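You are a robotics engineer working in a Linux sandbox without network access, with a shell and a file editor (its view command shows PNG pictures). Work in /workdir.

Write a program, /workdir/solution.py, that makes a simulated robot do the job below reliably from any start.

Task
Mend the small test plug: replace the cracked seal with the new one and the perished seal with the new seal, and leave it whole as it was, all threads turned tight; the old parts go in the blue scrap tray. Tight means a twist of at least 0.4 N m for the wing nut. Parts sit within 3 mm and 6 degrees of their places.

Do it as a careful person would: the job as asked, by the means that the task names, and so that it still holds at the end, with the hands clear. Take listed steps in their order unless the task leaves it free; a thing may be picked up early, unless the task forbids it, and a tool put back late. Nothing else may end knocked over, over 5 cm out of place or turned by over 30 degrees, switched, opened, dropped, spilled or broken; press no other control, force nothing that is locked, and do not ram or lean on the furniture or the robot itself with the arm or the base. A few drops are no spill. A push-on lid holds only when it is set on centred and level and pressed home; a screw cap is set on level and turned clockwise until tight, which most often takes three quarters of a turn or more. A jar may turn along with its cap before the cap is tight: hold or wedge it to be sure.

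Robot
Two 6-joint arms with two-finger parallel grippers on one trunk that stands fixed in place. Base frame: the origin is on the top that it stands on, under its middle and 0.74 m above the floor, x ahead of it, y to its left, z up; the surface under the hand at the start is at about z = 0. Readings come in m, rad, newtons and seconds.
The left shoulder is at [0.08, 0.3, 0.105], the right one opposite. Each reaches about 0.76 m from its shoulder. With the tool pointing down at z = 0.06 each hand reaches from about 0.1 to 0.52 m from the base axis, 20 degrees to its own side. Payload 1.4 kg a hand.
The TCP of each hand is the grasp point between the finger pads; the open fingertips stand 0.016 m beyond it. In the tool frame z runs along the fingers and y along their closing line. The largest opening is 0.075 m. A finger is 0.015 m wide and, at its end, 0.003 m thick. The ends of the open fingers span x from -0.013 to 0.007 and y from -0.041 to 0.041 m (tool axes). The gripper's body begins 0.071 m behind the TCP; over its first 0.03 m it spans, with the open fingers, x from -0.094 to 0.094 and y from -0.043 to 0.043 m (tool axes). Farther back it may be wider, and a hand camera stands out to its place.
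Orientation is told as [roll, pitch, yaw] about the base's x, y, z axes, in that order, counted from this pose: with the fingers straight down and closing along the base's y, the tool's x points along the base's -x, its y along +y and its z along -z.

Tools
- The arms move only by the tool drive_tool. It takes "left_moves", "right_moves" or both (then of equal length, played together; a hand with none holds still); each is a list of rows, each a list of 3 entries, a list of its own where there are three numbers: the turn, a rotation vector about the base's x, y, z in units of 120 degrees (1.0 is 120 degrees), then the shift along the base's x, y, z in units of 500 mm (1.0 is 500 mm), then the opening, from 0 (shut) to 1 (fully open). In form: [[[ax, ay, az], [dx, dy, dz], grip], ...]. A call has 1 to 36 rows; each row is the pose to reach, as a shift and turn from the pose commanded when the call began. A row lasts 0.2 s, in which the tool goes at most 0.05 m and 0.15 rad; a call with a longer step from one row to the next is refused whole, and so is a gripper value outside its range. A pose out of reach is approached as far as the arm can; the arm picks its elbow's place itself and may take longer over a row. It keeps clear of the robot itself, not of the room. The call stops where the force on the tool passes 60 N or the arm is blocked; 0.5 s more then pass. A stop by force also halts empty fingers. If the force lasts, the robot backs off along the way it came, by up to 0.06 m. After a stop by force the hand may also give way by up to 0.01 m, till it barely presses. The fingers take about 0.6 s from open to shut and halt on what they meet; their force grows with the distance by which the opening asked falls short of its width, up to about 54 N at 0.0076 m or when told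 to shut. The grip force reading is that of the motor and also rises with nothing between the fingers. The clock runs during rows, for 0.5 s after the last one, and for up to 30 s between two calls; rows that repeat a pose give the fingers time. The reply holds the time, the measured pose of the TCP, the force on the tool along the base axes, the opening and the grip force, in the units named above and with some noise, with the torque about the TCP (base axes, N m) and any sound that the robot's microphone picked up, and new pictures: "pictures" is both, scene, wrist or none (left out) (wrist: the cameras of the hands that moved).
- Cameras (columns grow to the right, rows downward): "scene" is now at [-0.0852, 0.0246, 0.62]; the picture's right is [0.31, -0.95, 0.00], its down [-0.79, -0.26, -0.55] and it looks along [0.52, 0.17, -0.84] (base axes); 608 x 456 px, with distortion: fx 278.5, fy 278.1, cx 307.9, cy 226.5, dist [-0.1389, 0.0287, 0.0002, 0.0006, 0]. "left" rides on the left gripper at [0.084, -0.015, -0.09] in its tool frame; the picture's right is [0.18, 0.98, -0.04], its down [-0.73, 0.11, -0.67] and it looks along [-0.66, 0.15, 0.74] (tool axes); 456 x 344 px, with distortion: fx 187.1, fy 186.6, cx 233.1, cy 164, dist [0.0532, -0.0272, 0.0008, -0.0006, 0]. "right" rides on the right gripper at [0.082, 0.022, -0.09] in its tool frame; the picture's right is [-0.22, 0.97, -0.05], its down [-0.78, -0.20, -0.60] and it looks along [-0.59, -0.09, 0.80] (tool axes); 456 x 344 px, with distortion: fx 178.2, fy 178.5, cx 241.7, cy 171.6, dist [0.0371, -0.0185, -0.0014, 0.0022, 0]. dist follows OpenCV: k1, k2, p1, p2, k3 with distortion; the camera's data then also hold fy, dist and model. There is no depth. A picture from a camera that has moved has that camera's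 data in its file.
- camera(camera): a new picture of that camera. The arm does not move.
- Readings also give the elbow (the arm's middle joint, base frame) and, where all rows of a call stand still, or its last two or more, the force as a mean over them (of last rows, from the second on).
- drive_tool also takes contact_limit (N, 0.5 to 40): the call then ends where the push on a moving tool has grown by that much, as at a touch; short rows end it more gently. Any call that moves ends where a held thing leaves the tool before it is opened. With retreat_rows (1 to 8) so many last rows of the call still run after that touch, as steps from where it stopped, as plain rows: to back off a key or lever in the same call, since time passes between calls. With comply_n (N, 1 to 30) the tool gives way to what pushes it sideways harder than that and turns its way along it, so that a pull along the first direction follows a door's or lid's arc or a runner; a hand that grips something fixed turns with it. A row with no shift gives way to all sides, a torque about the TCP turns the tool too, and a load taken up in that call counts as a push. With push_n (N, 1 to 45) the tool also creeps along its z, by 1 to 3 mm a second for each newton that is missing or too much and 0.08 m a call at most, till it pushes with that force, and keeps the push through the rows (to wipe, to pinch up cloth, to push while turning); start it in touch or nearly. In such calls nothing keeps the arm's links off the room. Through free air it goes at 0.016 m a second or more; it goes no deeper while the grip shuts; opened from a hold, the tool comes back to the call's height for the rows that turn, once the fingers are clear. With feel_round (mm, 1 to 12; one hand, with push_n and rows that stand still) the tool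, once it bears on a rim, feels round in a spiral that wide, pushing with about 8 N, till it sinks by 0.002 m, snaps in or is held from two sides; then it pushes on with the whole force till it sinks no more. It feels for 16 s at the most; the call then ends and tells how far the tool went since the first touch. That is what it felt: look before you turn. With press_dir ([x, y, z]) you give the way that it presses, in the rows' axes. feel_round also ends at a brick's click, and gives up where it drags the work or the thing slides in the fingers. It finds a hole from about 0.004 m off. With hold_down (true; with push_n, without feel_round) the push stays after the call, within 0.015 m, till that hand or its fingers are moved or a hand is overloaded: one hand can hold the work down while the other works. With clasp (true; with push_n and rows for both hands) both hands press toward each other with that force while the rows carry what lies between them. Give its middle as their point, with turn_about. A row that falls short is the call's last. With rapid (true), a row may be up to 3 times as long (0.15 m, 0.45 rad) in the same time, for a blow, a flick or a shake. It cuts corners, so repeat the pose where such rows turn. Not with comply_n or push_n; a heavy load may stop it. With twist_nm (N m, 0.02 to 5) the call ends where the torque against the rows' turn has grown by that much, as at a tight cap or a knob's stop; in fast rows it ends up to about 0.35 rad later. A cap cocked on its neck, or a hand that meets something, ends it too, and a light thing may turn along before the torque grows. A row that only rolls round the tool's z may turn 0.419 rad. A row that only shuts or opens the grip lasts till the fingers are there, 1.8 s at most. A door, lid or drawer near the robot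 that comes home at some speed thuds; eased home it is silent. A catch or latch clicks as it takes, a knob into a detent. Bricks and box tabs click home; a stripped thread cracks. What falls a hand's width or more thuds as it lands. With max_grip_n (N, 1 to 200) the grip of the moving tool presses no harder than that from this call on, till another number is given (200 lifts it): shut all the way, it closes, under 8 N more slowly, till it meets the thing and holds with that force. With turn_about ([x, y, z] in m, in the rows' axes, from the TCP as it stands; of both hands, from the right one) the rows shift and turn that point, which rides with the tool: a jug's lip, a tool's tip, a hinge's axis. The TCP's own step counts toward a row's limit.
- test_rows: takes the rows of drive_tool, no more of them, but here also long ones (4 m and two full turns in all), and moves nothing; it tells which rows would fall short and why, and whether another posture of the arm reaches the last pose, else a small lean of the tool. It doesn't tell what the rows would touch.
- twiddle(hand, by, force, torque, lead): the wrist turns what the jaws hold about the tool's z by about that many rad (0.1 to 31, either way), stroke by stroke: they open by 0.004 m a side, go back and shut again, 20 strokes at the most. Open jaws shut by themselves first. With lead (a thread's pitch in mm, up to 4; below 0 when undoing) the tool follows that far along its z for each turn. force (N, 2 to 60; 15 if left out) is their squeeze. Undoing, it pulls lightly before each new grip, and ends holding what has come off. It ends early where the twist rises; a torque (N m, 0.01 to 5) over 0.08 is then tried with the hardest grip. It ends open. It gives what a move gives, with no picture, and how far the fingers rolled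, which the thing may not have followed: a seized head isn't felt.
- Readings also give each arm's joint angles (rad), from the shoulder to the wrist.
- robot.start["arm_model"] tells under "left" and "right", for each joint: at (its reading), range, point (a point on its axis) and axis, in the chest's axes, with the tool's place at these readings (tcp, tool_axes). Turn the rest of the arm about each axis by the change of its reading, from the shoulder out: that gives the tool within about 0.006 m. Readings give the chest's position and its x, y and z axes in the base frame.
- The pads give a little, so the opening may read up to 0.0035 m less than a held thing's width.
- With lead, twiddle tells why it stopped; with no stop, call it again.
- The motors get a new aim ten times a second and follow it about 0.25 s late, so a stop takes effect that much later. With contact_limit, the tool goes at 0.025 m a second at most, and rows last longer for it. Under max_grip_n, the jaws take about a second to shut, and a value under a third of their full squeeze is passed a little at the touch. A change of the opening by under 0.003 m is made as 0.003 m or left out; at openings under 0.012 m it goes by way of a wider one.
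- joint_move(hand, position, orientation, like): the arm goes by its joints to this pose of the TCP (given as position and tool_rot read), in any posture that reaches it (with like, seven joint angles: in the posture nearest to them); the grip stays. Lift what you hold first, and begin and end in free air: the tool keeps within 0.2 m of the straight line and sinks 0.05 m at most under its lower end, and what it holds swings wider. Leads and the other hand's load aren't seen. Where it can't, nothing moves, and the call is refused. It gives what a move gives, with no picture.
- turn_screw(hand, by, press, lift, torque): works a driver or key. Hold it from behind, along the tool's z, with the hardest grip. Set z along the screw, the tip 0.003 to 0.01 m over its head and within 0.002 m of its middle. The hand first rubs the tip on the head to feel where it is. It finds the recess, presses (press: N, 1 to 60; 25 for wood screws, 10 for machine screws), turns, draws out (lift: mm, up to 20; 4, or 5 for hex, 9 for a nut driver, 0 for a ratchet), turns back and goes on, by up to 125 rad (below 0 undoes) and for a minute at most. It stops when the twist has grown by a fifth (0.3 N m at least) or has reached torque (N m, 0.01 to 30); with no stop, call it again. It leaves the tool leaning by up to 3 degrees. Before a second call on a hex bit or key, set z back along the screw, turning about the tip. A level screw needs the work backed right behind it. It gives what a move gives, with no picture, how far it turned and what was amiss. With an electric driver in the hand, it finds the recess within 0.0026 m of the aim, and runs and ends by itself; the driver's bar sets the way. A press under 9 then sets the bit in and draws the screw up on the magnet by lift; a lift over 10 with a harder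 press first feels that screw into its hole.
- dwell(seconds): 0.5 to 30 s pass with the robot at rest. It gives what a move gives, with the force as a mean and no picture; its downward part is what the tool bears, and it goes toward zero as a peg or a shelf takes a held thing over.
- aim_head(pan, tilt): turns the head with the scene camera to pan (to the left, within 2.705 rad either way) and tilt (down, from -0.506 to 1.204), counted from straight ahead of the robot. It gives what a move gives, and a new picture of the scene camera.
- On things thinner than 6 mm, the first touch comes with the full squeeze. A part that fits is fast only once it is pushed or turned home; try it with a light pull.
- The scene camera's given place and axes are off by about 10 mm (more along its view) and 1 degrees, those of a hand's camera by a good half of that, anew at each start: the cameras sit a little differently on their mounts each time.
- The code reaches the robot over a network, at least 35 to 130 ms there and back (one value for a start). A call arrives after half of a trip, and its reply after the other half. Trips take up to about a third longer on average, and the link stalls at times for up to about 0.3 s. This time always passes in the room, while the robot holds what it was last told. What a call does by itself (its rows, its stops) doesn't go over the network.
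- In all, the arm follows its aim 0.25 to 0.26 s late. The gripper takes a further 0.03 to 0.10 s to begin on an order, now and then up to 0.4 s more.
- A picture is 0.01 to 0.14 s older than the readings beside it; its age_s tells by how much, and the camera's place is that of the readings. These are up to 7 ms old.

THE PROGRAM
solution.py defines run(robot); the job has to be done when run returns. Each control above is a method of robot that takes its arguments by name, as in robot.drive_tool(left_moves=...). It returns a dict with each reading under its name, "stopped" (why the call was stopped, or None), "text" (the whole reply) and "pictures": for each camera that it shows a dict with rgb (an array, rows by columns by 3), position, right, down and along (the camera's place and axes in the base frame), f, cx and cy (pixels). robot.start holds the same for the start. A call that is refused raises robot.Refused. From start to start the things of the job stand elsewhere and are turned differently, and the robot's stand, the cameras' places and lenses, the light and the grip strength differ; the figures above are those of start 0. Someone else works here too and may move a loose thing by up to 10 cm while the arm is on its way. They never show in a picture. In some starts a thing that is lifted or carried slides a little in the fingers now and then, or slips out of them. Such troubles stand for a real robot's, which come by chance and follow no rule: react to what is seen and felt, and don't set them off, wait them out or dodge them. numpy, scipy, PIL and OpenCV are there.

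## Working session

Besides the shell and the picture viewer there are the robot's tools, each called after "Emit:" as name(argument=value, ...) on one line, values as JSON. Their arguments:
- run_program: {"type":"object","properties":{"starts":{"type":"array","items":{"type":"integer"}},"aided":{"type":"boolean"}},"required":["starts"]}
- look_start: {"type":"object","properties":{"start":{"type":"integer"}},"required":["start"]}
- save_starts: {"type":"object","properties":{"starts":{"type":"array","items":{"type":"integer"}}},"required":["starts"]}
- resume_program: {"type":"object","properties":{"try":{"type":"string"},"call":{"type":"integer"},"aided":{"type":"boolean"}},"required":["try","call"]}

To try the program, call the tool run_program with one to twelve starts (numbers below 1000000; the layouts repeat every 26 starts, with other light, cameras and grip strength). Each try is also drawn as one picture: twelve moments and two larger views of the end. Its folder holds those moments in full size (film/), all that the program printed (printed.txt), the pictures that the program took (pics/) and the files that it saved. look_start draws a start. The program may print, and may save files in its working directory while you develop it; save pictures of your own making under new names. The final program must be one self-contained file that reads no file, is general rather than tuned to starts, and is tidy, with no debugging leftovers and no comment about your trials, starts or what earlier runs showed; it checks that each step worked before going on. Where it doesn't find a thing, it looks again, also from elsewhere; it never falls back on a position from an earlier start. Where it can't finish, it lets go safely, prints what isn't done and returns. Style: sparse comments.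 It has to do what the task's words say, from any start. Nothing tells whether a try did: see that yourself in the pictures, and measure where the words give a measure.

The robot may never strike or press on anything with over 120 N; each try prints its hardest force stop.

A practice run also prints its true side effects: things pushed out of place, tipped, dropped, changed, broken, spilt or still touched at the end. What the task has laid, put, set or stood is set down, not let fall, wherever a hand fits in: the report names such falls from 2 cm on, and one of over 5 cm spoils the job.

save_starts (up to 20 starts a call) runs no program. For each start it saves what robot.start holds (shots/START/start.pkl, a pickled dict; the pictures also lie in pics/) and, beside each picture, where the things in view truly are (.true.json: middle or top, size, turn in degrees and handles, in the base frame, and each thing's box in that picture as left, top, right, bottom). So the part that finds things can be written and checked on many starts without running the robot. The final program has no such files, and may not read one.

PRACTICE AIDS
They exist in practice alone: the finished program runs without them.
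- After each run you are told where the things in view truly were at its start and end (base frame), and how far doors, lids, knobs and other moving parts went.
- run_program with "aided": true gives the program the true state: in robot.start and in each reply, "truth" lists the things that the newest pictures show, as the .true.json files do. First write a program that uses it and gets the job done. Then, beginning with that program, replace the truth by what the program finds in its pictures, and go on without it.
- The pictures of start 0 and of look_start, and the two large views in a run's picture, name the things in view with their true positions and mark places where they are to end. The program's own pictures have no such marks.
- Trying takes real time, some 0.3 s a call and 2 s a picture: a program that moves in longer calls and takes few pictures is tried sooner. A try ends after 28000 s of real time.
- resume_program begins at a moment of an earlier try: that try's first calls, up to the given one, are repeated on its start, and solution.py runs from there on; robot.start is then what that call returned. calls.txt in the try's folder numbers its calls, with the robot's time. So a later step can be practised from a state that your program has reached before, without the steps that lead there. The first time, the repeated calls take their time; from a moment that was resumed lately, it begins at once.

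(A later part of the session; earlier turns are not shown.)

```bash
cd /workdir && cat src/geo.py src/dev.py src/survey.py
```

```text
import cv2
import numpy as np
from scipy import ndimage, optimize
from scipy.spatial.transform import Rotation

cv2.setNumThreads(1)

DOWN = np.diag([-1.0, 1.0, -1.0])
UP = np.array([0.0, 0.0, 1.0])
SPAN = 0.075        # widest opening
TIP = 0.016         # fingertips beyond the TCP


def rotv(v):
    return cv2.Rodrigues(np.asarray(v, float))[0]


def logr(R):
    return Rotation.from_matrix(R).as_rotvec()


def rz(a):
    return rotv([0.0, 0.0, a])


def norm(v):
    return float(np.linalg.norm(v))


def wrap(a, period=2 * np.pi):
    return (a + period / 2) % period - period / 2


def skew(v):
    v = np.asarray(v)
    S = np.zeros(v.shape + (3,))
    S[..., 0, 1], S[..., 0, 2], S[..., 1, 2] = -v[..., 2], v[..., 1], -v[..., 0]
    return S - np.swapaxes(S, -1, -2)


class Pose:
    def __init__(self, R=np.eye(3), p=np.zeros(3)):
        self.R, self.p = np.array(R, float), np.array(p, float)

    def __matmul__(self, other):
        return Pose(self.R @ other.R, self.R @ other.p + self.p)

    def __call__(self, points):
        return np.asarray(points) @ self.R.T + self.p

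    def inv(self):
        return Pose(self.R.T, -self.R.T @ self.p)

    def nudged(self, d):
        return Pose(rotv(d[3:6]) @ self.R, self.p + d[:3])

    def minus(self, other):
        return np.r_[self.p - other.p, logr(self.R @ other.R.T)]


class Lens:
    def __init__(self, picture):
        self.f = np.array([picture["f"], picture.get("fy", picture["f"])])
        self.c = np.array([picture["cx"], picture["cy"]]) - 0.5
        self.dist = np.array(picture.get("dist", np.zeros(5)), float)
        self.size = np.array(picture["rgb"].shape[1::-1])
        k1, k2, _, _, k3 = self.dist
        r = np.linspace(0, 3, 600)
        bent = r * (1 + k1 * r**2 + k2 * r**4 + k3 * r**6)
        flat = np.nonzero(np.diff(bent) < 0.1 * r[1])[0]
        n = flat[0] if len(flat) else len(r)
        self.r, self.bent = r[:n], bent[:n]

    def _tangential(self, x, y):
        p1, p2 = self.dist[2:4]
        r2 = x * x + y * y
        return 2 * p1 * x * y + p2 * (r2 + 2 * x * x), p1 * (r2 + 2 * y * y) + 2 * p2 * x * y

    def pixels(self, points):
        z = np.maximum(points[..., 2], 1e-4)
        x, y = points[..., 0] / z, points[..., 1] / z
        r2 = x * x + y * y
        k1, k2, _, _, k3 = self.dist
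        gain = np.where(r2 < self.r[-1] ** 2, 1 + r2 * (k1 + r2 * (k2 + r2 * k3)), 1.5)
        tx, ty = self._tangential(np.clip(x, -3, 3), np.clip(y, -3, 3))
        return np.stack([x * gain + tx, y * gain + ty], -1) * self.f + self.c

    def rays(self, pixels):
        seen = (np.asarray(pixels, float) - self.c) / self.f
        xy = seen
        for _ in range(3):
            radial = seen - np.stack(self._tangential(xy[..., 0], xy[..., 1]), -1)
            bent = np.maximum(np.linalg.norm(radial, axis=-1, keepdims=True), 1e-9)
            xy = radial * np.interp(bent, self.bent, self.r) / bent
        return np.concatenate([xy, np.ones_like(xy[..., :1])], -1)

    def inside(self, pixels, margin=0):
        return np.all((pixels >= margin) & (pixels <= self.size - 1 - margin), -1)


def camera_pose(picture):
    u, _, vt = np.linalg.svd(np.array([picture["right"], picture["down"], picture["along"]]).T)
    return Pose(u @ vt, picture["position"])


class View:
    """A picture with the pose of its camera."""

    def __init__(self, picture, pose=None):
        self.rgb = np.ascontiguousarray(picture["rgb"])
        self.lens = Lens(picture)
        self.pose = pose or camera_pose(picture)
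        self.hidden = np.zeros(self.rgb.shape[:2], bool)
        self.wood = self.grain = self.q = self.gap = self.tool = None
        self.free, self.agreed = True, 0

    def pixels(self, points):
        return self.lens.pixels(self.pose.inv()(points))

    def on_level(self, pixels, z):
        d = self.lens.rays(pixels) @ self.pose.R.T
        return self.pose.p + d * (z - self.pose.p[2]) / np.minimum(d[..., 2:], -1e-3)


class Chain:
    """Kinematics of one arm."""

    def __init__(self, model, chest):
        use = [i for i, axis in enumerate(model["axis"]) if norm(axis) > 0.5]
        self.use = use
        self.at = np.array(model["at"])[use]
        self.limits = np.array(model["range"])[use]
        self.points = np.array(model["point"])[use] + chest
        self.axes = np.array([np.array(model["axis"][i]) / norm(model["axis"][i]) for i in use])
        u, _, vt = np.linalg.svd(np.array(model["tool_axes"]).T)
        self.tool = Pose(u @ vt, np.array(model["tcp"]) + chest)
        self.foot = self.points[0, :2]

    def _walk(self, q):
        T, points, axes = Pose(), [], []
        for point, axis, angle in zip(self.points, self.axes, q - self.at):
            points.append(T(point))
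            axes.append(T.R @ axis)
            R = rotv(axis * angle)
            T = T @ Pose(R, point - R @ point)
        return T @ self.tool, np.array(points), np.array(axes)

    def joints(self, q):
        return self._walk(q)[1]

    def forward(self, q):
        T, points, axes = self._walk(q)
        return T, np.vstack([np.cross(axes, T.p - points).T, axes.T])
import pickle as _pk, builtins as _bi
_LOG = open("trace.txt", "w")
_R = []
def dbg(*a):
    with np.printoptions(precision=2, suppress=True, linewidth=250, legacy="1.25"):
        _bi.print(_R[0].n, *[round(float(x), 3) if isinstance(x, (float, np.floating)) else x for x in a], file=_LOG, flush=True)
def truth(name):
    name = "new seal" if "new" in name else name
    return [(t["centre"], t.get("yaw"), t.get("tilt")) for t in _R[0].truth if t["name"] == name and "centre" in t]
class Rec:
    def __init__(s, robot):
        s._r = robot; s._f = open("log.pkl", "wb"); s.n = 0; s.start = robot.start; s.Refused = robot.Refused; s.tag = ""; s.truth = []
        _pk.dump(("start", {}, robot.start, ""), s._f); _R.append(s)
    def __getattr__(s, name):
        def f(**kw):
            out = getattr(s._r, name)(**kw); s.n += 1; s.truth = out.get("truth", s.truth)
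            _pk.dump((name, kw, {k: v for k, v in out.items() if k != "arm_model"}, s.tag), s._f); s._f.flush()
            extra = [l[:200] for l in out["text"].split("\n") if not l.startswith(("left_", "right_", "t:", "chest", "head", "every row", "taken", "left joints allow", "right joints allow"))]
            if extra and name != "camera": dbg("      >>", name, *extra)
            return out
        return f
from geo import *


CELL = 0.00125
APEX = np.array([0.003, 0.0015, 0.0178])      # outline tip of a finger, y from its pad


def blur(image, sigma):
    return cv2.GaussianBlur(image, (0, 0), sigma)


def hull_mask(shape, pixels):
    mask = np.zeros(shape[:2], np.uint8)
    cv2.fillConvexPoly(mask, cv2.convexHull(np.clip(pixels, -3000, 3000).round().astype(np.int32)), 1)
    return mask > 0


def box(xs, ys, zs):
    return np.array([[x, y, z] for x in xs for y in ys for z in zs], float)


def hand_mask(view, mount, gap, margin):
    solids = [box((-0.09, 0.0), (-0.06, 0.06), (-0.066, -0.12))]
    for side in (-1, 1):
        end = box((-0.012, 0.001 + margin), (-margin, 0.003 + margin), (TIP + margin,))
        pad = box((-0.016, 0.008 + margin), (-margin, 0.007 + margin), (0.0,))
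        root = box((-0.045, 0.012 + margin), (-margin, 0.03 + margin), (-0.07,))
        solids.append((np.vstack([end, pad, root]) + [0, gap / 2, 0]) * [1, side, 1])
    return np.any([hull_mask(view.rgb.shape, view.lens.pixels(mount.inv()(s))) for s in solids], 0)


def tones(rgb, sigma):
    """Log brightness, red over green and green over blue."""
    L = np.log(blur(rgb.astype(np.float32), sigma) + 6)
    return np.dstack([L.mean(2), L[..., 0] - L[..., 1], L[..., 1] - L[..., 2]])


def wood_tone(view, tone):
    v, u = np.mgrid[0:tone.shape[0]:4, 0:tone.shape[1]:4]
    d = view.lens.rays(np.dstack([u, v])) @ view.pose.R.T
    sample = tone[v, u]
    below = (d[..., 2] < -0.65 * np.linalg.norm(d, axis=2)) & ~view.hidden[v, u]
    warm = below & (sample[..., 1] + sample[..., 2] > 0.2)
    return np.median(sample[warm] if warm.sum() > 50 else sample.reshape(-1, 3), 0)


def wood_mask(view):
    if view.wood is None:
        tone = tones(view.rgb, 1.2)
        light, red, green = wood_tone(view, tone)
        cooler = red + green - tone[..., 1] - tone[..., 2]
        glare = np.clip((blur(view.rgb[..., 0], 1.2) - 235.0) / 15, 0, 1)
        mask = (np.abs(tone[..., 1] - red * (1 - 0.5 * glare)) < 0.2) & (cooler > -0.6) & (tone[..., 0] > light - 1.1)
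        mask &= (cooler < 0.08 + 0.14 * (red + green) + 0.7 * red * glare) & ~view.hidden
        mask = cv2.morphologyEx(mask.astype(np.uint8), cv2.MORPH_CLOSE, np.ones((5, 5)))
        view.wood = cv2.erode(mask, np.ones((5, 5)))
    return view.wood


class Grain:
    """The wood grain of one picture, as seen from straight above."""

    def __init__(self, view):
        self.pose = view.pose
        radius = np.clip(2.0 * self.pose.p[2], 0.1, 0.36)
        self.origin = np.floor((self.pose.p[:2] - radius) / CELL).astype(int)
        n = int(2 * radius / CELL) // 4 * 4
        steps = np.arange(0, n, 4) + 1.5
        x, y = np.meshgrid(steps + self.origin[0], steps + self.origin[1])
        pixels = np.clip(view.pixels(np.dstack([x, y, 0 * x]) * CELL), -1e4, 1e4)
        pixels = cv2.resize(pixels.astype(np.float32), (n, n))
        disc = cv2.circle(np.zeros((n, n), np.float32), (n // 2, n // 2), n // 2 - 3, 1, -1)
        self.mask = mask = cv2.remap(wood_mask(view), pixels, None, cv2.INTER_NEAREST) * disc
        grey = np.log(blur(view.rgb.astype(np.float32).mean(2), 0.5) + 10)
        grey = cv2.remap(grey, pixels, None, cv2.INTER_LINEAR, borderMode=cv2.BORDER_REPLICATE)

        def mean(image, sigma):
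            return blur(image * mask, sigma) / (blur(mask, sigma) + 1e-6)

        band = (mean(grey, 0.9) - mean(grey, 4)) * mask
        self.image = band / np.sqrt(mean(band * band, 5) + 1e-4)
        self.cover = cv2.blur(mask, (29, 29))

    def rays(self, cells):
        points = self.pose.inv()(np.c_[cells * CELL, np.zeros(len(cells))])
        return points / points[:, 2:]

    def overlap(self, other):
        lo = np.maximum(self.origin, other.origin)
        hi = np.minimum(self.origin + len(self.mask), other.origin + len(other.mask))
        if (hi <= lo).any():
            return 0.0
        a, b = (g.mask[lo[1] - g.origin[1]:hi[1] - g.origin[1]:4, lo[0] - g.origin[0]:hi[0] - g.origin[0]:4]
                for g in (self, other))
        return float((a * b).sum())

    def match(self, other, reach, half=14, stride=16):
        """Rays to the same patches in both pictures, and the weight of each pair."""
        found, wide = [], half + reach
        for y in range(half, len(self.mask) - half, stride):
            for x in range(half, len(self.mask) - half, stride):
                u, v = self.origin - other.origin + (x, y)
                if (self.cover[y, x] < 0.75 or min(u, v) < wide or max(u, v) >= len(other.mask) - wide
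                        or other.cover[v, u] < 0.65):
                    continue
                score = cv2.matchTemplate(other.image[v - wide:v + wide + 1, u - wide:u + wide + 1],
                                          self.image[y - half:y + half + 1, x - half:x + half + 1],
                                          cv2.TM_CCORR_NORMED)
                _, best, _, (i, j) = cv2.minMaxLoc(score)
                if best < 0.5 or min(i, j) == 0 or max(i, j) == 2 * reach:
                    continue
                n = score[j - 1:j + 2, i - 1:i + 2].astype(float)
                mixed = (n[0, 2] + n[2, 0] - n[2, 2] - n[0, 0]) / 4
                curve = np.array([[2 * best - n[1, 0] - n[1, 2], mixed], [mixed, 2 * best - n[0, 1] - n[2, 1]]])
                if np.linalg.det(curve) < 1e-4:
                    continue
                fine = np.linalg.solve(curve, np.array([n[1, 2] - n[1, 0], n[2, 1] - n[0, 1]]) / 2)
                if np.abs(fine).max() < 1.2:
                    cell = self.origin + (x, y)
                    weight = np.linalg.cholesky(curve * 30 * best / (1.05 - best)).T
                    found.append((cell, cell + (i - reach, j - reach) + fine, weight))
        if not found:
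            return None
        here, there, weight = map(np.array, zip(*found))
        rays = other.rays(there)
        stretch = np.stack([(other.rays(there + e) - rays)[:, :2] for e in np.eye(2)], 2)
        return self.rays(here), rays, weight @ np.linalg.inv(stretch)


def transfer(a, b, rays_a, rays_b, weight):
    """Misfit of bench points carried from camera a to camera b, and its derivatives."""
    d = rays_a @ a.R.T
    d = d / d[:, 2:]
    X = a.p - d * a.p[2]
    seen = (X - b.p) @ b.R
    uv = seen[:, :2] / seen[:, 2:]
    P = np.concatenate([np.broadcast_to(np.eye(2), (len(X), 2, 2)), -uv[:, :, None]], 2) / seen[:, 2, None, None]
    G = weight @ P @ b.R.T
    M = G @ (np.eye(3) - d[:, :, None] * UP)
    misfit = (weight @ (uv - rays_b[:, :2])[:, :, None])[:, :, 0]
    return misfit, np.concatenate([M, -M @ skew(X - a.p)], 2), np.concatenate([-G, G @ skew(X - b.p)], 2)


class Survey:
    """Learns where one hand truly is from the grain that its camera sees. The bench top is z = 0.

    Unknowns: camera mount (6), joint offsets (6), height of the base (1) and its lean (2).
    """

    SPREAD = np.array([0.006] * 3 + [0.01] * 3 + [0.002, 0.01, 0.015, 0.04, 0.04, 0.04] + [0.008, 0.005, 0.005])
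    USUAL = np.r_[np.zeros(14), -0.013]
    SLACK = np.radians([0.13, 0.1, 0.1, 0.1, 0.12, 0.1])

    def __init__(self, chain, mount):
        self.chain, self.given_mount = chain, mount
        self.x = self.USUAL.copy()
        self.views, self.links, self.tips = [], [], []
        self.settled = False

    @property
    def mount(self):
        return self.given_mount.nudged(self.x[:6])

    @property
    def base(self):
        R, foot = rotv([*self.x[13:], 0.0]), np.r_[self.chain.foot, 0.0]
        return Pose(R, foot - R @ foot + UP * self.x[12])

    def tool(self, q):
        return self.base @ self.chain.forward(q + self.x[6:12])[0]

    def _kinematic(self, view):
        base = self.base
        tool, J = self.chain.forward(view.q + self.x[6:12])
        tool = base @ tool
        camera = tool @ self.mount
        J = np.kron(np.eye(2), base.R) @ J
        J[:3] -= skew(camera.p - tool.p) @ J[3:]
        lean = np.vstack([-skew(camera.p - np.r_[self.chain.foot, 0.0]), np.eye(3)])[:, :2]
        W = np.linalg.inv(J) / self.SLACK[:, None] * (1.0 if view.free else 0.1)
        Jx = np.hstack([np.kron(np.eye(2), tool.R), J, np.eye(6)[:, 2:3], lean])
        return W @ view.pose.minus(camera), W, -W @ Jx

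    def _tip_misfit(self, x):
        back = self.given_mount.nudged(x[:6]).inv()
        return np.concatenate([self.views[0].lens.pixels(back(point)) - pixel for point, pixel in self.tips]) / 0.4

    def _adjust(self, views, links, scales, calibrate):
        slot = {id(v): slice(15 + 6 * i, 21 + 6 * i) for i, v in enumerate(views)}
        own = slice(0, 15)
        agreed = 0
        for scale in scales:
            H, g = np.zeros((15 + 6 * len(views),) * 2), np.zeros(15 + 6 * len(views))

            def add(misfit, *blocks):
                for rows, A in blocks:
                    g[rows] += A.T @ misfit
                    for columns, B in blocks:
                        H[rows, columns] += A.T @ B

            add((self.x - self.USUAL) / self.SPREAD * calibrate, (own, np.diag(1 / self.SPREAD)))
            if self.tips and calibrate:
                misfit = self._tip_misfit(self.x)
                add(misfit, (own, np.array([self._tip_misfit(self.x + 1e-5 * e) - misfit for e in np.eye(15)]).T / 1e-5))
            for view in views:
                misfit, Jv, Jx = self._kinematic(view)
                w = (1 + misfit @ misfit / 30) ** -0.25
                add(w * misfit, (slot[id(view)], w * Jv), (own, w * Jx * calibrate))
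            agreed = 0
            for a, b, pairs in links:
                misfit, Ja, Jb = transfer(a.pose, b.pose, *pairs)
                error = np.linalg.norm(misfit, axis=1)
                agreed += (error < 2.5).sum() * (a is views[-1])
                w = 0.6 / (1 + (error / scale) ** 2)
                add((misfit * w[:, None]).ravel(), *[(slot[id(v)], (J * w[:, None, None]).reshape(-1, 6))
                                                     for v, J in ((a, Ja), (b, Jb)) if id(v) in slot])
            step = -np.linalg.solve(H, g)
            self.x = self.x + step[own]
            for view in views:
                view.pose = view.pose.nudged(step[slot[id(view)]])
        return agreed

    def _link(self, view, reach):
        view.grain = Grain(view)
        nearest = sorted(self.views, key=lambda other: -view.grain.overlap(other.grain))[:4]
        pairs = [(other, view.grain.match(other.grain, reach)) for other in nearest]
        return [(view, other, found) for other, found in pairs if found]

    def place(self, view):
        """Sets the pose of a new view; until settled, it also refines the arm's geometry."""
        view.pose = guess = self.tool(view.q) @ self.mount
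        if self.settled:
            links = self._link(view, 5 if view.free else 9)
            view.agreed = self._adjust([view], links, (10, 6, 3, 3), False)
            if view.agreed < max(25, 0.5 * sum(len(link[2][0]) for link in links)):
                view.pose, view.agreed = guess, 0
            view.grain = None
            return
        for reach, scales in ((14, (40, 20, 10, 6)), (4, (5, 3, 3))):
            links = self._link(view, reach)
            if links:
                self._adjust([view], links, scales, False)
                view.agreed = self._adjust(self.views + [view], self.links + links, scales, True)
            for other in self.views + [view]:
                if np.abs(other.pose.minus(other.grain.pose) / np.repeat([0.002, 0.005], 3)).max() > 1:
                    other.grain = Grain(other)
        self.views.append(view)
        self.links += links

    def find_tips(self):
        """Ties the camera to the open fingers, which stand still in all pictures."""
        views = [v for v in self.views if v.gap > SPAN - 0.001]
        lens, back = views[0].lens, self.mount.inv()
        stack = np.percentile([v.rgb.mean(2) for v in views], 75, axis=0).astype(np.float32)
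        self.tips = []
        for side in (-1, 1):
            point = (APEX + [0, SPAN / 2, 0]) * [1, side, 1]
            tip, root = lens.pixels(back(np.array([point, point + [0.0, side * 0.003, -0.025]])))
            along = (tip - root) / norm(tip - root)
            a, b = np.meshgrid(np.arange(-22, 22, 0.2), np.arange(-22, 22, 0.2), indexing="ij")
            pixels = tip + a[..., None] * along + b[..., None] * [-along[1], along[0]]
            patch = cv2.remap(stack, pixels.astype(np.float32), None, cv2.INTER_CUBIC)
            dark, near = np.percentile(patch, 3), a > -99
            for _ in range(2):
                labels, _ = ndimage.label(patch < (dark + np.percentile(patch[near], 65)) / 2)
                if not labels[0].any():
                    return False
                finger = labels == np.bincount(labels[0][labels[0] > 0]).argmax()
                end = finger & (a > a[finger].max() - 1.5)
                near = np.hypot(a - a[end].mean(), b - b[end].mean()) < 6
            self.tips.append((point, tip + a[end].max() * along + b[end].mean() * np.array([-along[1], along[0]])))
        return True

    def settle(self):
        if not self.find_tips() or np.abs(self._tip_misfit(self.x)).max() > 25:
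            self.tips = []
        self._adjust(self.views, self.links, (3, 3, 3), True)
        for view in self.views:
            view.grain = Grain(view)
        self.settled = True
```

```bash
cd /workdir && cat src/sight.py src/scene.py
```

```text
from survey import *


STEM = 0.123        # all sizes of the plug scale with the measured height of its stem
WING = np.array([[0.0145, 0.0015], [0.0288, 0.0175], [0.0283, 0.0305], [0.021, 0.0317], [0.0112, 0.012]])


def circle(radius, z=0.0, n=24):
    a = np.arange(n) * 2 * np.pi / n
    return np.c_[radius * np.cos(a), radius * np.sin(a), np.full(n, z)]


def disc(radius):
    return cv2.getStructuringElement(cv2.MORPH_ELLIPSE, (2 * int(radius) + 1,) * 2)


NUT = [np.vstack([circle(0.015), circle(0.015, 0.0128)])] + [
    np.array([[side * r, y, z] for r, z in WING for y in (-0.003, 0.003)]) for side in (-1, 1)]


def square(centre, half, cell):
    steps = np.arange(-half, half + cell / 2, cell)
    x, y = np.meshgrid(steps, steps)
    return np.dstack([x, y, 0 * x]) + centre


def sample(image, pixels):
    grid = np.clip(pixels, -1e4, 1e4).astype(np.float32)
    values = cv2.remap(image.astype(np.float32, copy=False), grid if grid.ndim == 3 else grid[None], None,
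                       cv2.INTER_LINEAR)
    return values if grid.ndim == 3 else values[0]


def climb(score, x, steps, rounds=4):
    x, steps = np.array(x, float), np.array(steps, float)
    best = score(x)
    for _ in range(rounds):
        for _ in range(12):
            before = best
            for step in np.diag(steps)[steps > 0]:
                for trial in (x + step, x - step):
                    value = score(trial)
                    if value > best:
                        x, best = trial, value
                        break
            if best == before:
                break
        steps = steps / 2
    return x, best


def peaks(image, radius, count):
    rows, columns = np.nonzero((image == cv2.dilate(image, disc(radius))) & (image > 0))
    order = np.argsort(-image[rows, columns])[:count]
    return list(zip(rows[order], columns[order]))


def meet(rays):
    """The point nearest to most of the rays, and its distance from each."""
    across = np.array([np.eye(3) - np.outer(d, d) / (d @ d) for _, d in rays])
    origins, weights = np.array([p for p, _ in rays]), np.ones(len(rays))
    for scale in (0.01, 0.005, 0.002, 0.001, 0.001):
        point = np.linalg.solve(np.einsum("n,nij->ij", weights, across),
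                                np.einsum("n,nij,nj->i", weights, across, origins))
        misses = np.linalg.norm(np.einsum("nij,nj->ni", across, point - origins), axis=1)
        weights = 1 / (1 + (misses / scale) ** 2)
    return point, misses


def redness(view):
    tone = tones(view.rgb, 0.6)
    return np.clip((tone[..., 1] - 0.5 * np.maximum(tone[..., 2], 0) - 0.45) / 0.15, -1, 1) * ~view.hidden


def red_things(view, z):
    """Places at height z of red patches about as large as the nut."""
    mask = cv2.morphologyEx((redness(view) > 0).astype(np.uint8), cv2.MORPH_CLOSE, disc(3))
    _, _, stats, middles = cv2.connectedComponentsWithStats(mask)
    places = view.on_level(middles, z)
    areas = stats[:, 4] * (view.pose.inv()(places)[:, 2] / view.lens.f[0]) ** 2
    return [place for place, area in zip(places[1:], areas[1:]) if 1e-4 < area < 4e-3 and norm(place) < 0.8]


def spot_plug(view):
    """Rough place of the plug: a red nut high above a dark, bluish plate that lies on the wood."""
    tone, wood = tones(view.rgb, 0.8), wood_mask(view)
    light, red, green = wood_tone(view, tone)
    plate = (tone[..., 1] + tone[..., 2] < min(0.12, red + green - 0.45)) & (tone[..., 0] < light + 0.1) & ~view.hidden
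    best, found = 0.15, None
    for top in red_things(view, STEM):
        foot = top * [1, 1, 0]
        score = (sample(plate, view.pixels(foot + circle(0.04))).mean()
                 * sample(wood, view.pixels(foot + circle(0.105))).mean())
        if score > best:
            best, found = score, top
    return found


class Silhouette:
    def __init__(self, view, evidence, centre, radius):
        corners = view.pixels(centre + box(*[(-radius, radius)] * 3))
        self.view, self.origin = view, np.clip(corners.min(0), 0, view.lens.size - 2).astype(int)
        end = np.clip(corners.max(0), self.origin + 2, view.lens.size).astype(int)
        patch = evidence[self.origin[1]:end[1], self.origin[0]:end[0]]
        self.evidence = cv2.resize(patch.astype(np.float32), None, fx=2, fy=2)

    def match(self, solids):
        """Evidence inside the outline of convex solids, and the area of that outline."""
        mask = np.zeros(self.evidence.shape, np.uint8)
        for solid in solids:
            pixels = (self.view.pixels(solid) - self.origin) * 2 + 0.5
            cv2.fillConvexPoly(mask, cv2.convexHull(np.clip(pixels * 16, -1e5, 1e5).astype(np.int32)), 1, 8, 4)
        return np.array([(self.evidence * mask).sum(), mask.sum() + 1.0])


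def fit_nut(views, guess, scale, steps, any_turn=True):
    """Pose of the nut's foot, moved from the guess along those of its own axes that have a step, and its fit."""
    outlines = [Silhouette(view, redness(view), guess(UP * 0.015), 0.04 + 3 * max(steps[:3])) for view in views]

    def posed(x):
        return guess @ Pose(rotv([x[3], x[4], 0.0]) @ rz(x[5]), x[:3])

    def match(x):
        solids = [posed(x)(solid * scale) for solid in NUT]
        return sum(outline.match(solids) for outline in outlines)

    turns = np.arange(-1.5, 1.6, 0.2) if any_turn else [0.0]
    start = max((np.r_[np.zeros(5), turn] for turn in turns), key=lambda x: match(x)[0])
    x, score = climb(lambda x: match(x)[0], start, steps, 5)
    return posed(x), score / match(x)[1]


def find_bore(view, top, half):
    """The dark bore in the bright end of the stem, taken to lie at the height of top."""
    cell, scale = 0.0004, top[2] / STEM
    grid = square(top, half + 20 * cell, cell)
    image = sample(np.log(view.rgb[..., :2].mean(2) + 25), view.pixels(grid))
    r = np.linalg.norm(square(np.zeros(3), 17 * cell, cell), axis=2) / scale
    bore, rim = r < 0.0032, (r > 0.004) & (r < 0.0062)
    contrast = cv2.filter2D(image, -1, (rim / rim.sum() - bore / bore.sum()).astype(np.float32))[20:-20, 20:-20]
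    return grid[20:-20, 20:-20].reshape(-1, 3)[contrast.argmax()], float(contrast.max())


class Rings:
    """Finds rings of any colour in one picture by their edges. A ring's pose is that of its foot."""

    def __init__(self, view, covered=False):
        self.view, self.tone = view, tones(view.rgb, 0.5)
        self.wood = wood_tone(view, self.tone)
        self.light = np.log(blur(view.rgb.astype(np.float32), 0.7) + 20)
        self.open = cv2.erode((~(view.hidden | covered)).astype(np.float32), disc(1), borderValue=0)
        self.slopes = [cv2.Sobel(self.light, -1, *order, scale=0.125) for order in ((1, 0), (0, 1))]

    def score(self, pose, part, squash=0.0):
        eye = pose.inv()(self.view.pose.p)
        rim, foot = circle(part.radius, part.height - part.chamfer, 48), circle(part.radius, part.chamfer, 48)
        mouth, throat = circle(part.hole, part.height), circle(part.hole)
        facing = np.clip((foot[:, :2] @ eye[:2] / part.radius - part.radius) / (0.2 * norm(eye)), 0, 1)
        through = np.linalg.norm((throat + (eye - throat) * part.height / eye[2])[:, :2], axis=1) < part.hole
        weights = np.r_[1 - 0.6 * facing, 0.8 * facing, np.ones(len(mouth)), 0.8 * through]
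        points = np.vstack([rim, foot, mouth, throat])
        ahead = points + 0.02 * np.cross(UP, points)
        if squash:
            points, ahead = (p + squash * p * [0.35, -0.5, 0] / np.hypot(p[:, :1], p[:, 1:2]) for p in (points, ahead))
        pixels = self.view.pixels(pose(points))
        along = self.view.pixels(pose(ahead)) - pixels
        along /= np.linalg.norm(along, axis=1, keepdims=True) + 1e-9
        du, dv = (sample(slope, pixels) for slope in self.slopes)
        edge = np.linalg.norm(du * along[:, 1:] - dv * along[:, :1], axis=1)
        clutter = np.linalg.norm(du * along[:, :1] + dv * along[:, 1:], axis=1)
        seen = sample(self.open, pixels)
        return float(np.average(seen * edge / (edge + clutter + 0.07) + (1 - seen) * 0.3, weights=weights))

    def fit(self, guess, part, steps, squash=0.0):
        def posed(x):
            return guess @ Pose().nudged(x)

        x, score = climb(lambda x: self.score(posed(x), part, squash), np.zeros(6), steps)
        return posed(x), score

    def search(self, centre, half, part, count=8):
        """Level rings round a place, the clearest first."""
        cell = 0.0015 if half < 0.25 else 0.002
        grid = square(centre + UP * part.height, half + 0.035, cell)
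        pixels = self.view.pixels(grid)
        image = blur(sample(self.light, pixels), 0.7)
        dx, dy = (cv2.Sobel(image, -1, *order, scale=0.125) for order in ((1, 0), (0, 1)))
        weight = cv2.erode(sample(self.open, pixels), disc(3)) / ((dx * dx + dy * dy).sum(2) + 0.004)
        x, y, _ = square(np.zeros(3), 0.03, cell).transpose(2, 0, 1)
        r, angle = np.hypot(x, y), 2 * np.arctan2(y, x)
        kernel = np.exp(-((r - part.radius) / 0.002) ** 2) + np.exp(-((r - part.hole) / 0.002) ** 2)
        votes = (cv2.filter2D((dx * dx - dy * dy).sum(2) * weight, -1, kernel * np.cos(angle))
                 + cv2.filter2D(2 * (dx * dy).sum(2) * weight, -1, kernel * np.sin(angle)))
        votes[np.abs(grid - centre)[..., :2].max(2) > half] = 0
        found = [self.fit(Pose(p=grid[peak] - UP * part.height), part, [0.002, 0.002, 0, 0, 0, 0])
                 for peak in peaks(votes, 0.008 / cell, count)]
        found.sort(key=lambda ring: -ring[1])
        return [ring for i, ring in enumerate(found) if all(norm(ring[0].p - o.p) > 0.03 for o, _ in found[:i])]

    def _tones(self, points):
        pixels = self.view.pixels(points)
        seen = sample(self.open, pixels) > 0.9
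        return sample(self.tone, pixels)[seen] if seen.sum() > 5 else np.tile(self.wood, (6, 1))

    def kind(self, pose, part):
        """Tells the rings apart by the colour and the cracks of the top face."""
        face = self._tones(pose(circle(0.72 * part.radius, part.height, 120)))
        around = np.median(self._tones(pose(circle(1.7 * part.radius, n=36)))[:, 0])
        _, redder, yellower = np.median(face, 0) - self.wood
        _, cracks = ndimage.label(ndimage.grey_closing(face[:, 0], 9, mode="wrap") - face[:, 0] > 0.3)
        if yellower > -0.4 * self.wood[2] and redder > -0.1 and np.median(face[:, 0]) > around - 0.35:
            return "spacer"
        if cracks >= 2 or redder > 0.04:
            return "old seal"
        return "plate" if np.percentile(face[:, 0], 85) > around + 0.1 else "new seal"
from sight import *


class Bench:
    """A map of the bench: where wood was seen, where tall things stand, and the tray."""

    CELL = 0.004
    GRID = square(np.array([0.2, 0.0, 0.0]), 0.7, CELL)[:, 100:]

    def __init__(self):
        self.wood = np.zeros(self.GRID.shape[:2], bool)
        self.room = np.zeros(self.wood.shape, np.float32)
        self.from_tall = np.ones(self.wood.shape, np.float32)
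        self.plug = self.tray = self.tray_room = None
        self.from_tray = np.ones(self.wood.shape, np.float32)

    def at(self, layer, points):
        cells = np.round((np.asarray(points) - self.GRID[0, 0]) / self.CELL).astype(int)
        return layer[np.clip(cells[..., 1], 0, layer.shape[0] - 1), np.clip(cells[..., 0], 0, layer.shape[1] - 1)]

    def depth(self, mask):
        return cv2.distanceTransform(mask.astype(np.uint8), cv2.DIST_L2, 5) * self.CELL

    def plan(self, view, mask, z=0.0):
        return sample(mask, view.pixels(self.GRID + UP * z)) > 0.5

    def near(self, point, distance):
        return np.linalg.norm(self.GRID[..., :2] - point[:2], axis=2) < distance

    def note_wood(self, view):
        wood = self.plan(view, wood_mask(view)) & self.near(view.pose.p, 1.6 * view.pose.p[2])
        self.wood |= cv2.morphologyEx(wood.astype(np.uint8), cv2.MORPH_CLOSE, disc(2)) > 0
        self.room = self.depth(self.wood)

    def note_tall(self, view):
        """Large patches that are neither wood, plug nor tray count as tall."""
        seen = self.plan(view, ~view.hidden)
        other = seen & ~self.plan(view, cv2.dilate(wood_mask(view), disc(2))) & (self.from_tray > 0.03)
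        seen = (self.depth(seen) > 0.015) | (~seen & (self.wood | (self.from_tray < 0.03)))
        behind = view.on_level(view.pixels(self.plug), 0.0)
        other &= ~self.near(self.plug, 0.085) & ~self.near(behind, 0.04)
        other = other[tuple(ndimage.distance_transform_edt(~seen, return_distances=False, return_indices=True))]
        other = cv2.morphologyEx(other.astype(np.uint8), cv2.MORPH_CLOSE, disc(2))
        tall = (cv2.dilate(cv2.erode(other, disc(13)), disc(20)) & other) > 0
        self.from_tall = self.depth(~tall) - self.depth(tall)

    def note_tray(self, view):
        """Looks for the tray; if it is in view, keeps its place and the room on its floor."""
        tone = tones(view.rgb, 1.0)
        _, red, green = wood_tone(view, tone)
        blue = (tone[..., 1] + tone[..., 2] < 0.25 * (red + green) - 0.42) & ~view.hidden
        blue = cv2.morphologyEx(blue.astype(np.uint8), cv2.MORPH_OPEN, disc(1))
        count, labels, stats, _ = cv2.connectedComponentsWithStats(blue)
        reach = self.near(np.array([0.06, 0.3]), 0.75) | self.near(np.array([0.06, -0.3]), 0.75)
        wood = self.plan(view, tone[..., 1] + tone[..., 2] > 0.6 * (red + green))
        seen, best = self.plan(view, ~view.hidden) & ~self.near(self.plug, 0.08), None
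        for label in np.nonzero(stats[1:, 4] > 250)[0] + 1:
            floor = self.plan(view, labels == label, 0.004) & ~self.near(self.plug, 0.08)
            outline = hull_mask(blue.shape, np.argwhere(labels == label)[:, ::-1])
            inside = self.plan(view, outline, 0.004) & self.plan(view, outline, 0.029) & ~self.near(self.plug, 0.08)
            width, area = self.depth(inside).max(), floor.sum() * self.CELL ** 2
            if width < 0.033 or area > 0.045 or floor[inside].mean() < 0.55 or reach[inside].mean() < 0.9:
                continue
            around = np.abs(self.depth(~floor & ~inside) - 0.03) < 0.01
            on_wood = wood[around & seen].sum() > max(0.45 * seen[around].sum(), 0.3 * around.sum())
            if on_wood and (best is None or width > best[0]):
                best = width, inside, floor
        if best is None:
            return False
        _, inside, floor = best
        self.tray_room = self.depth(inside & (cv2.morphologyEx(floor.astype(np.uint8), cv2.MORPH_CLOSE, disc(3)) > 0))
        if self.from_tray[inside].max() > 0.012 or inside.sum() > 0.85 * (self.from_tray < 0).sum():
            self.tray, self.from_tray = self.GRID[inside].mean(0), self.depth(~inside) - self.depth(inside)
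        return True


def robot_mask(view, arms):
    """Where the mast and the arms are in a picture of the scene camera."""
    ball = np.vstack([circle(1.0, n=8), circle(0.7, 0.7, 8), circle(0.7, -0.7, 8)])
    limbs = [(np.zeros(3), np.array([-0.1, 0.0, 0.45]), 0.04)]
    for links in arms:
        limbs += [(a, b, 0.05 + 0.06 * a[2]) for a, b in zip(links[:-2], links[1:-1])]
        limbs.append((links[-2], (links[-2] + 2 * links[-1]) / 3, 0.07))
    return np.any([hull_mask(view.rgb.shape, view.pixels(np.vstack([a + r * ball, b + r * ball])))
                   for a, b, r in limbs], 0)
```

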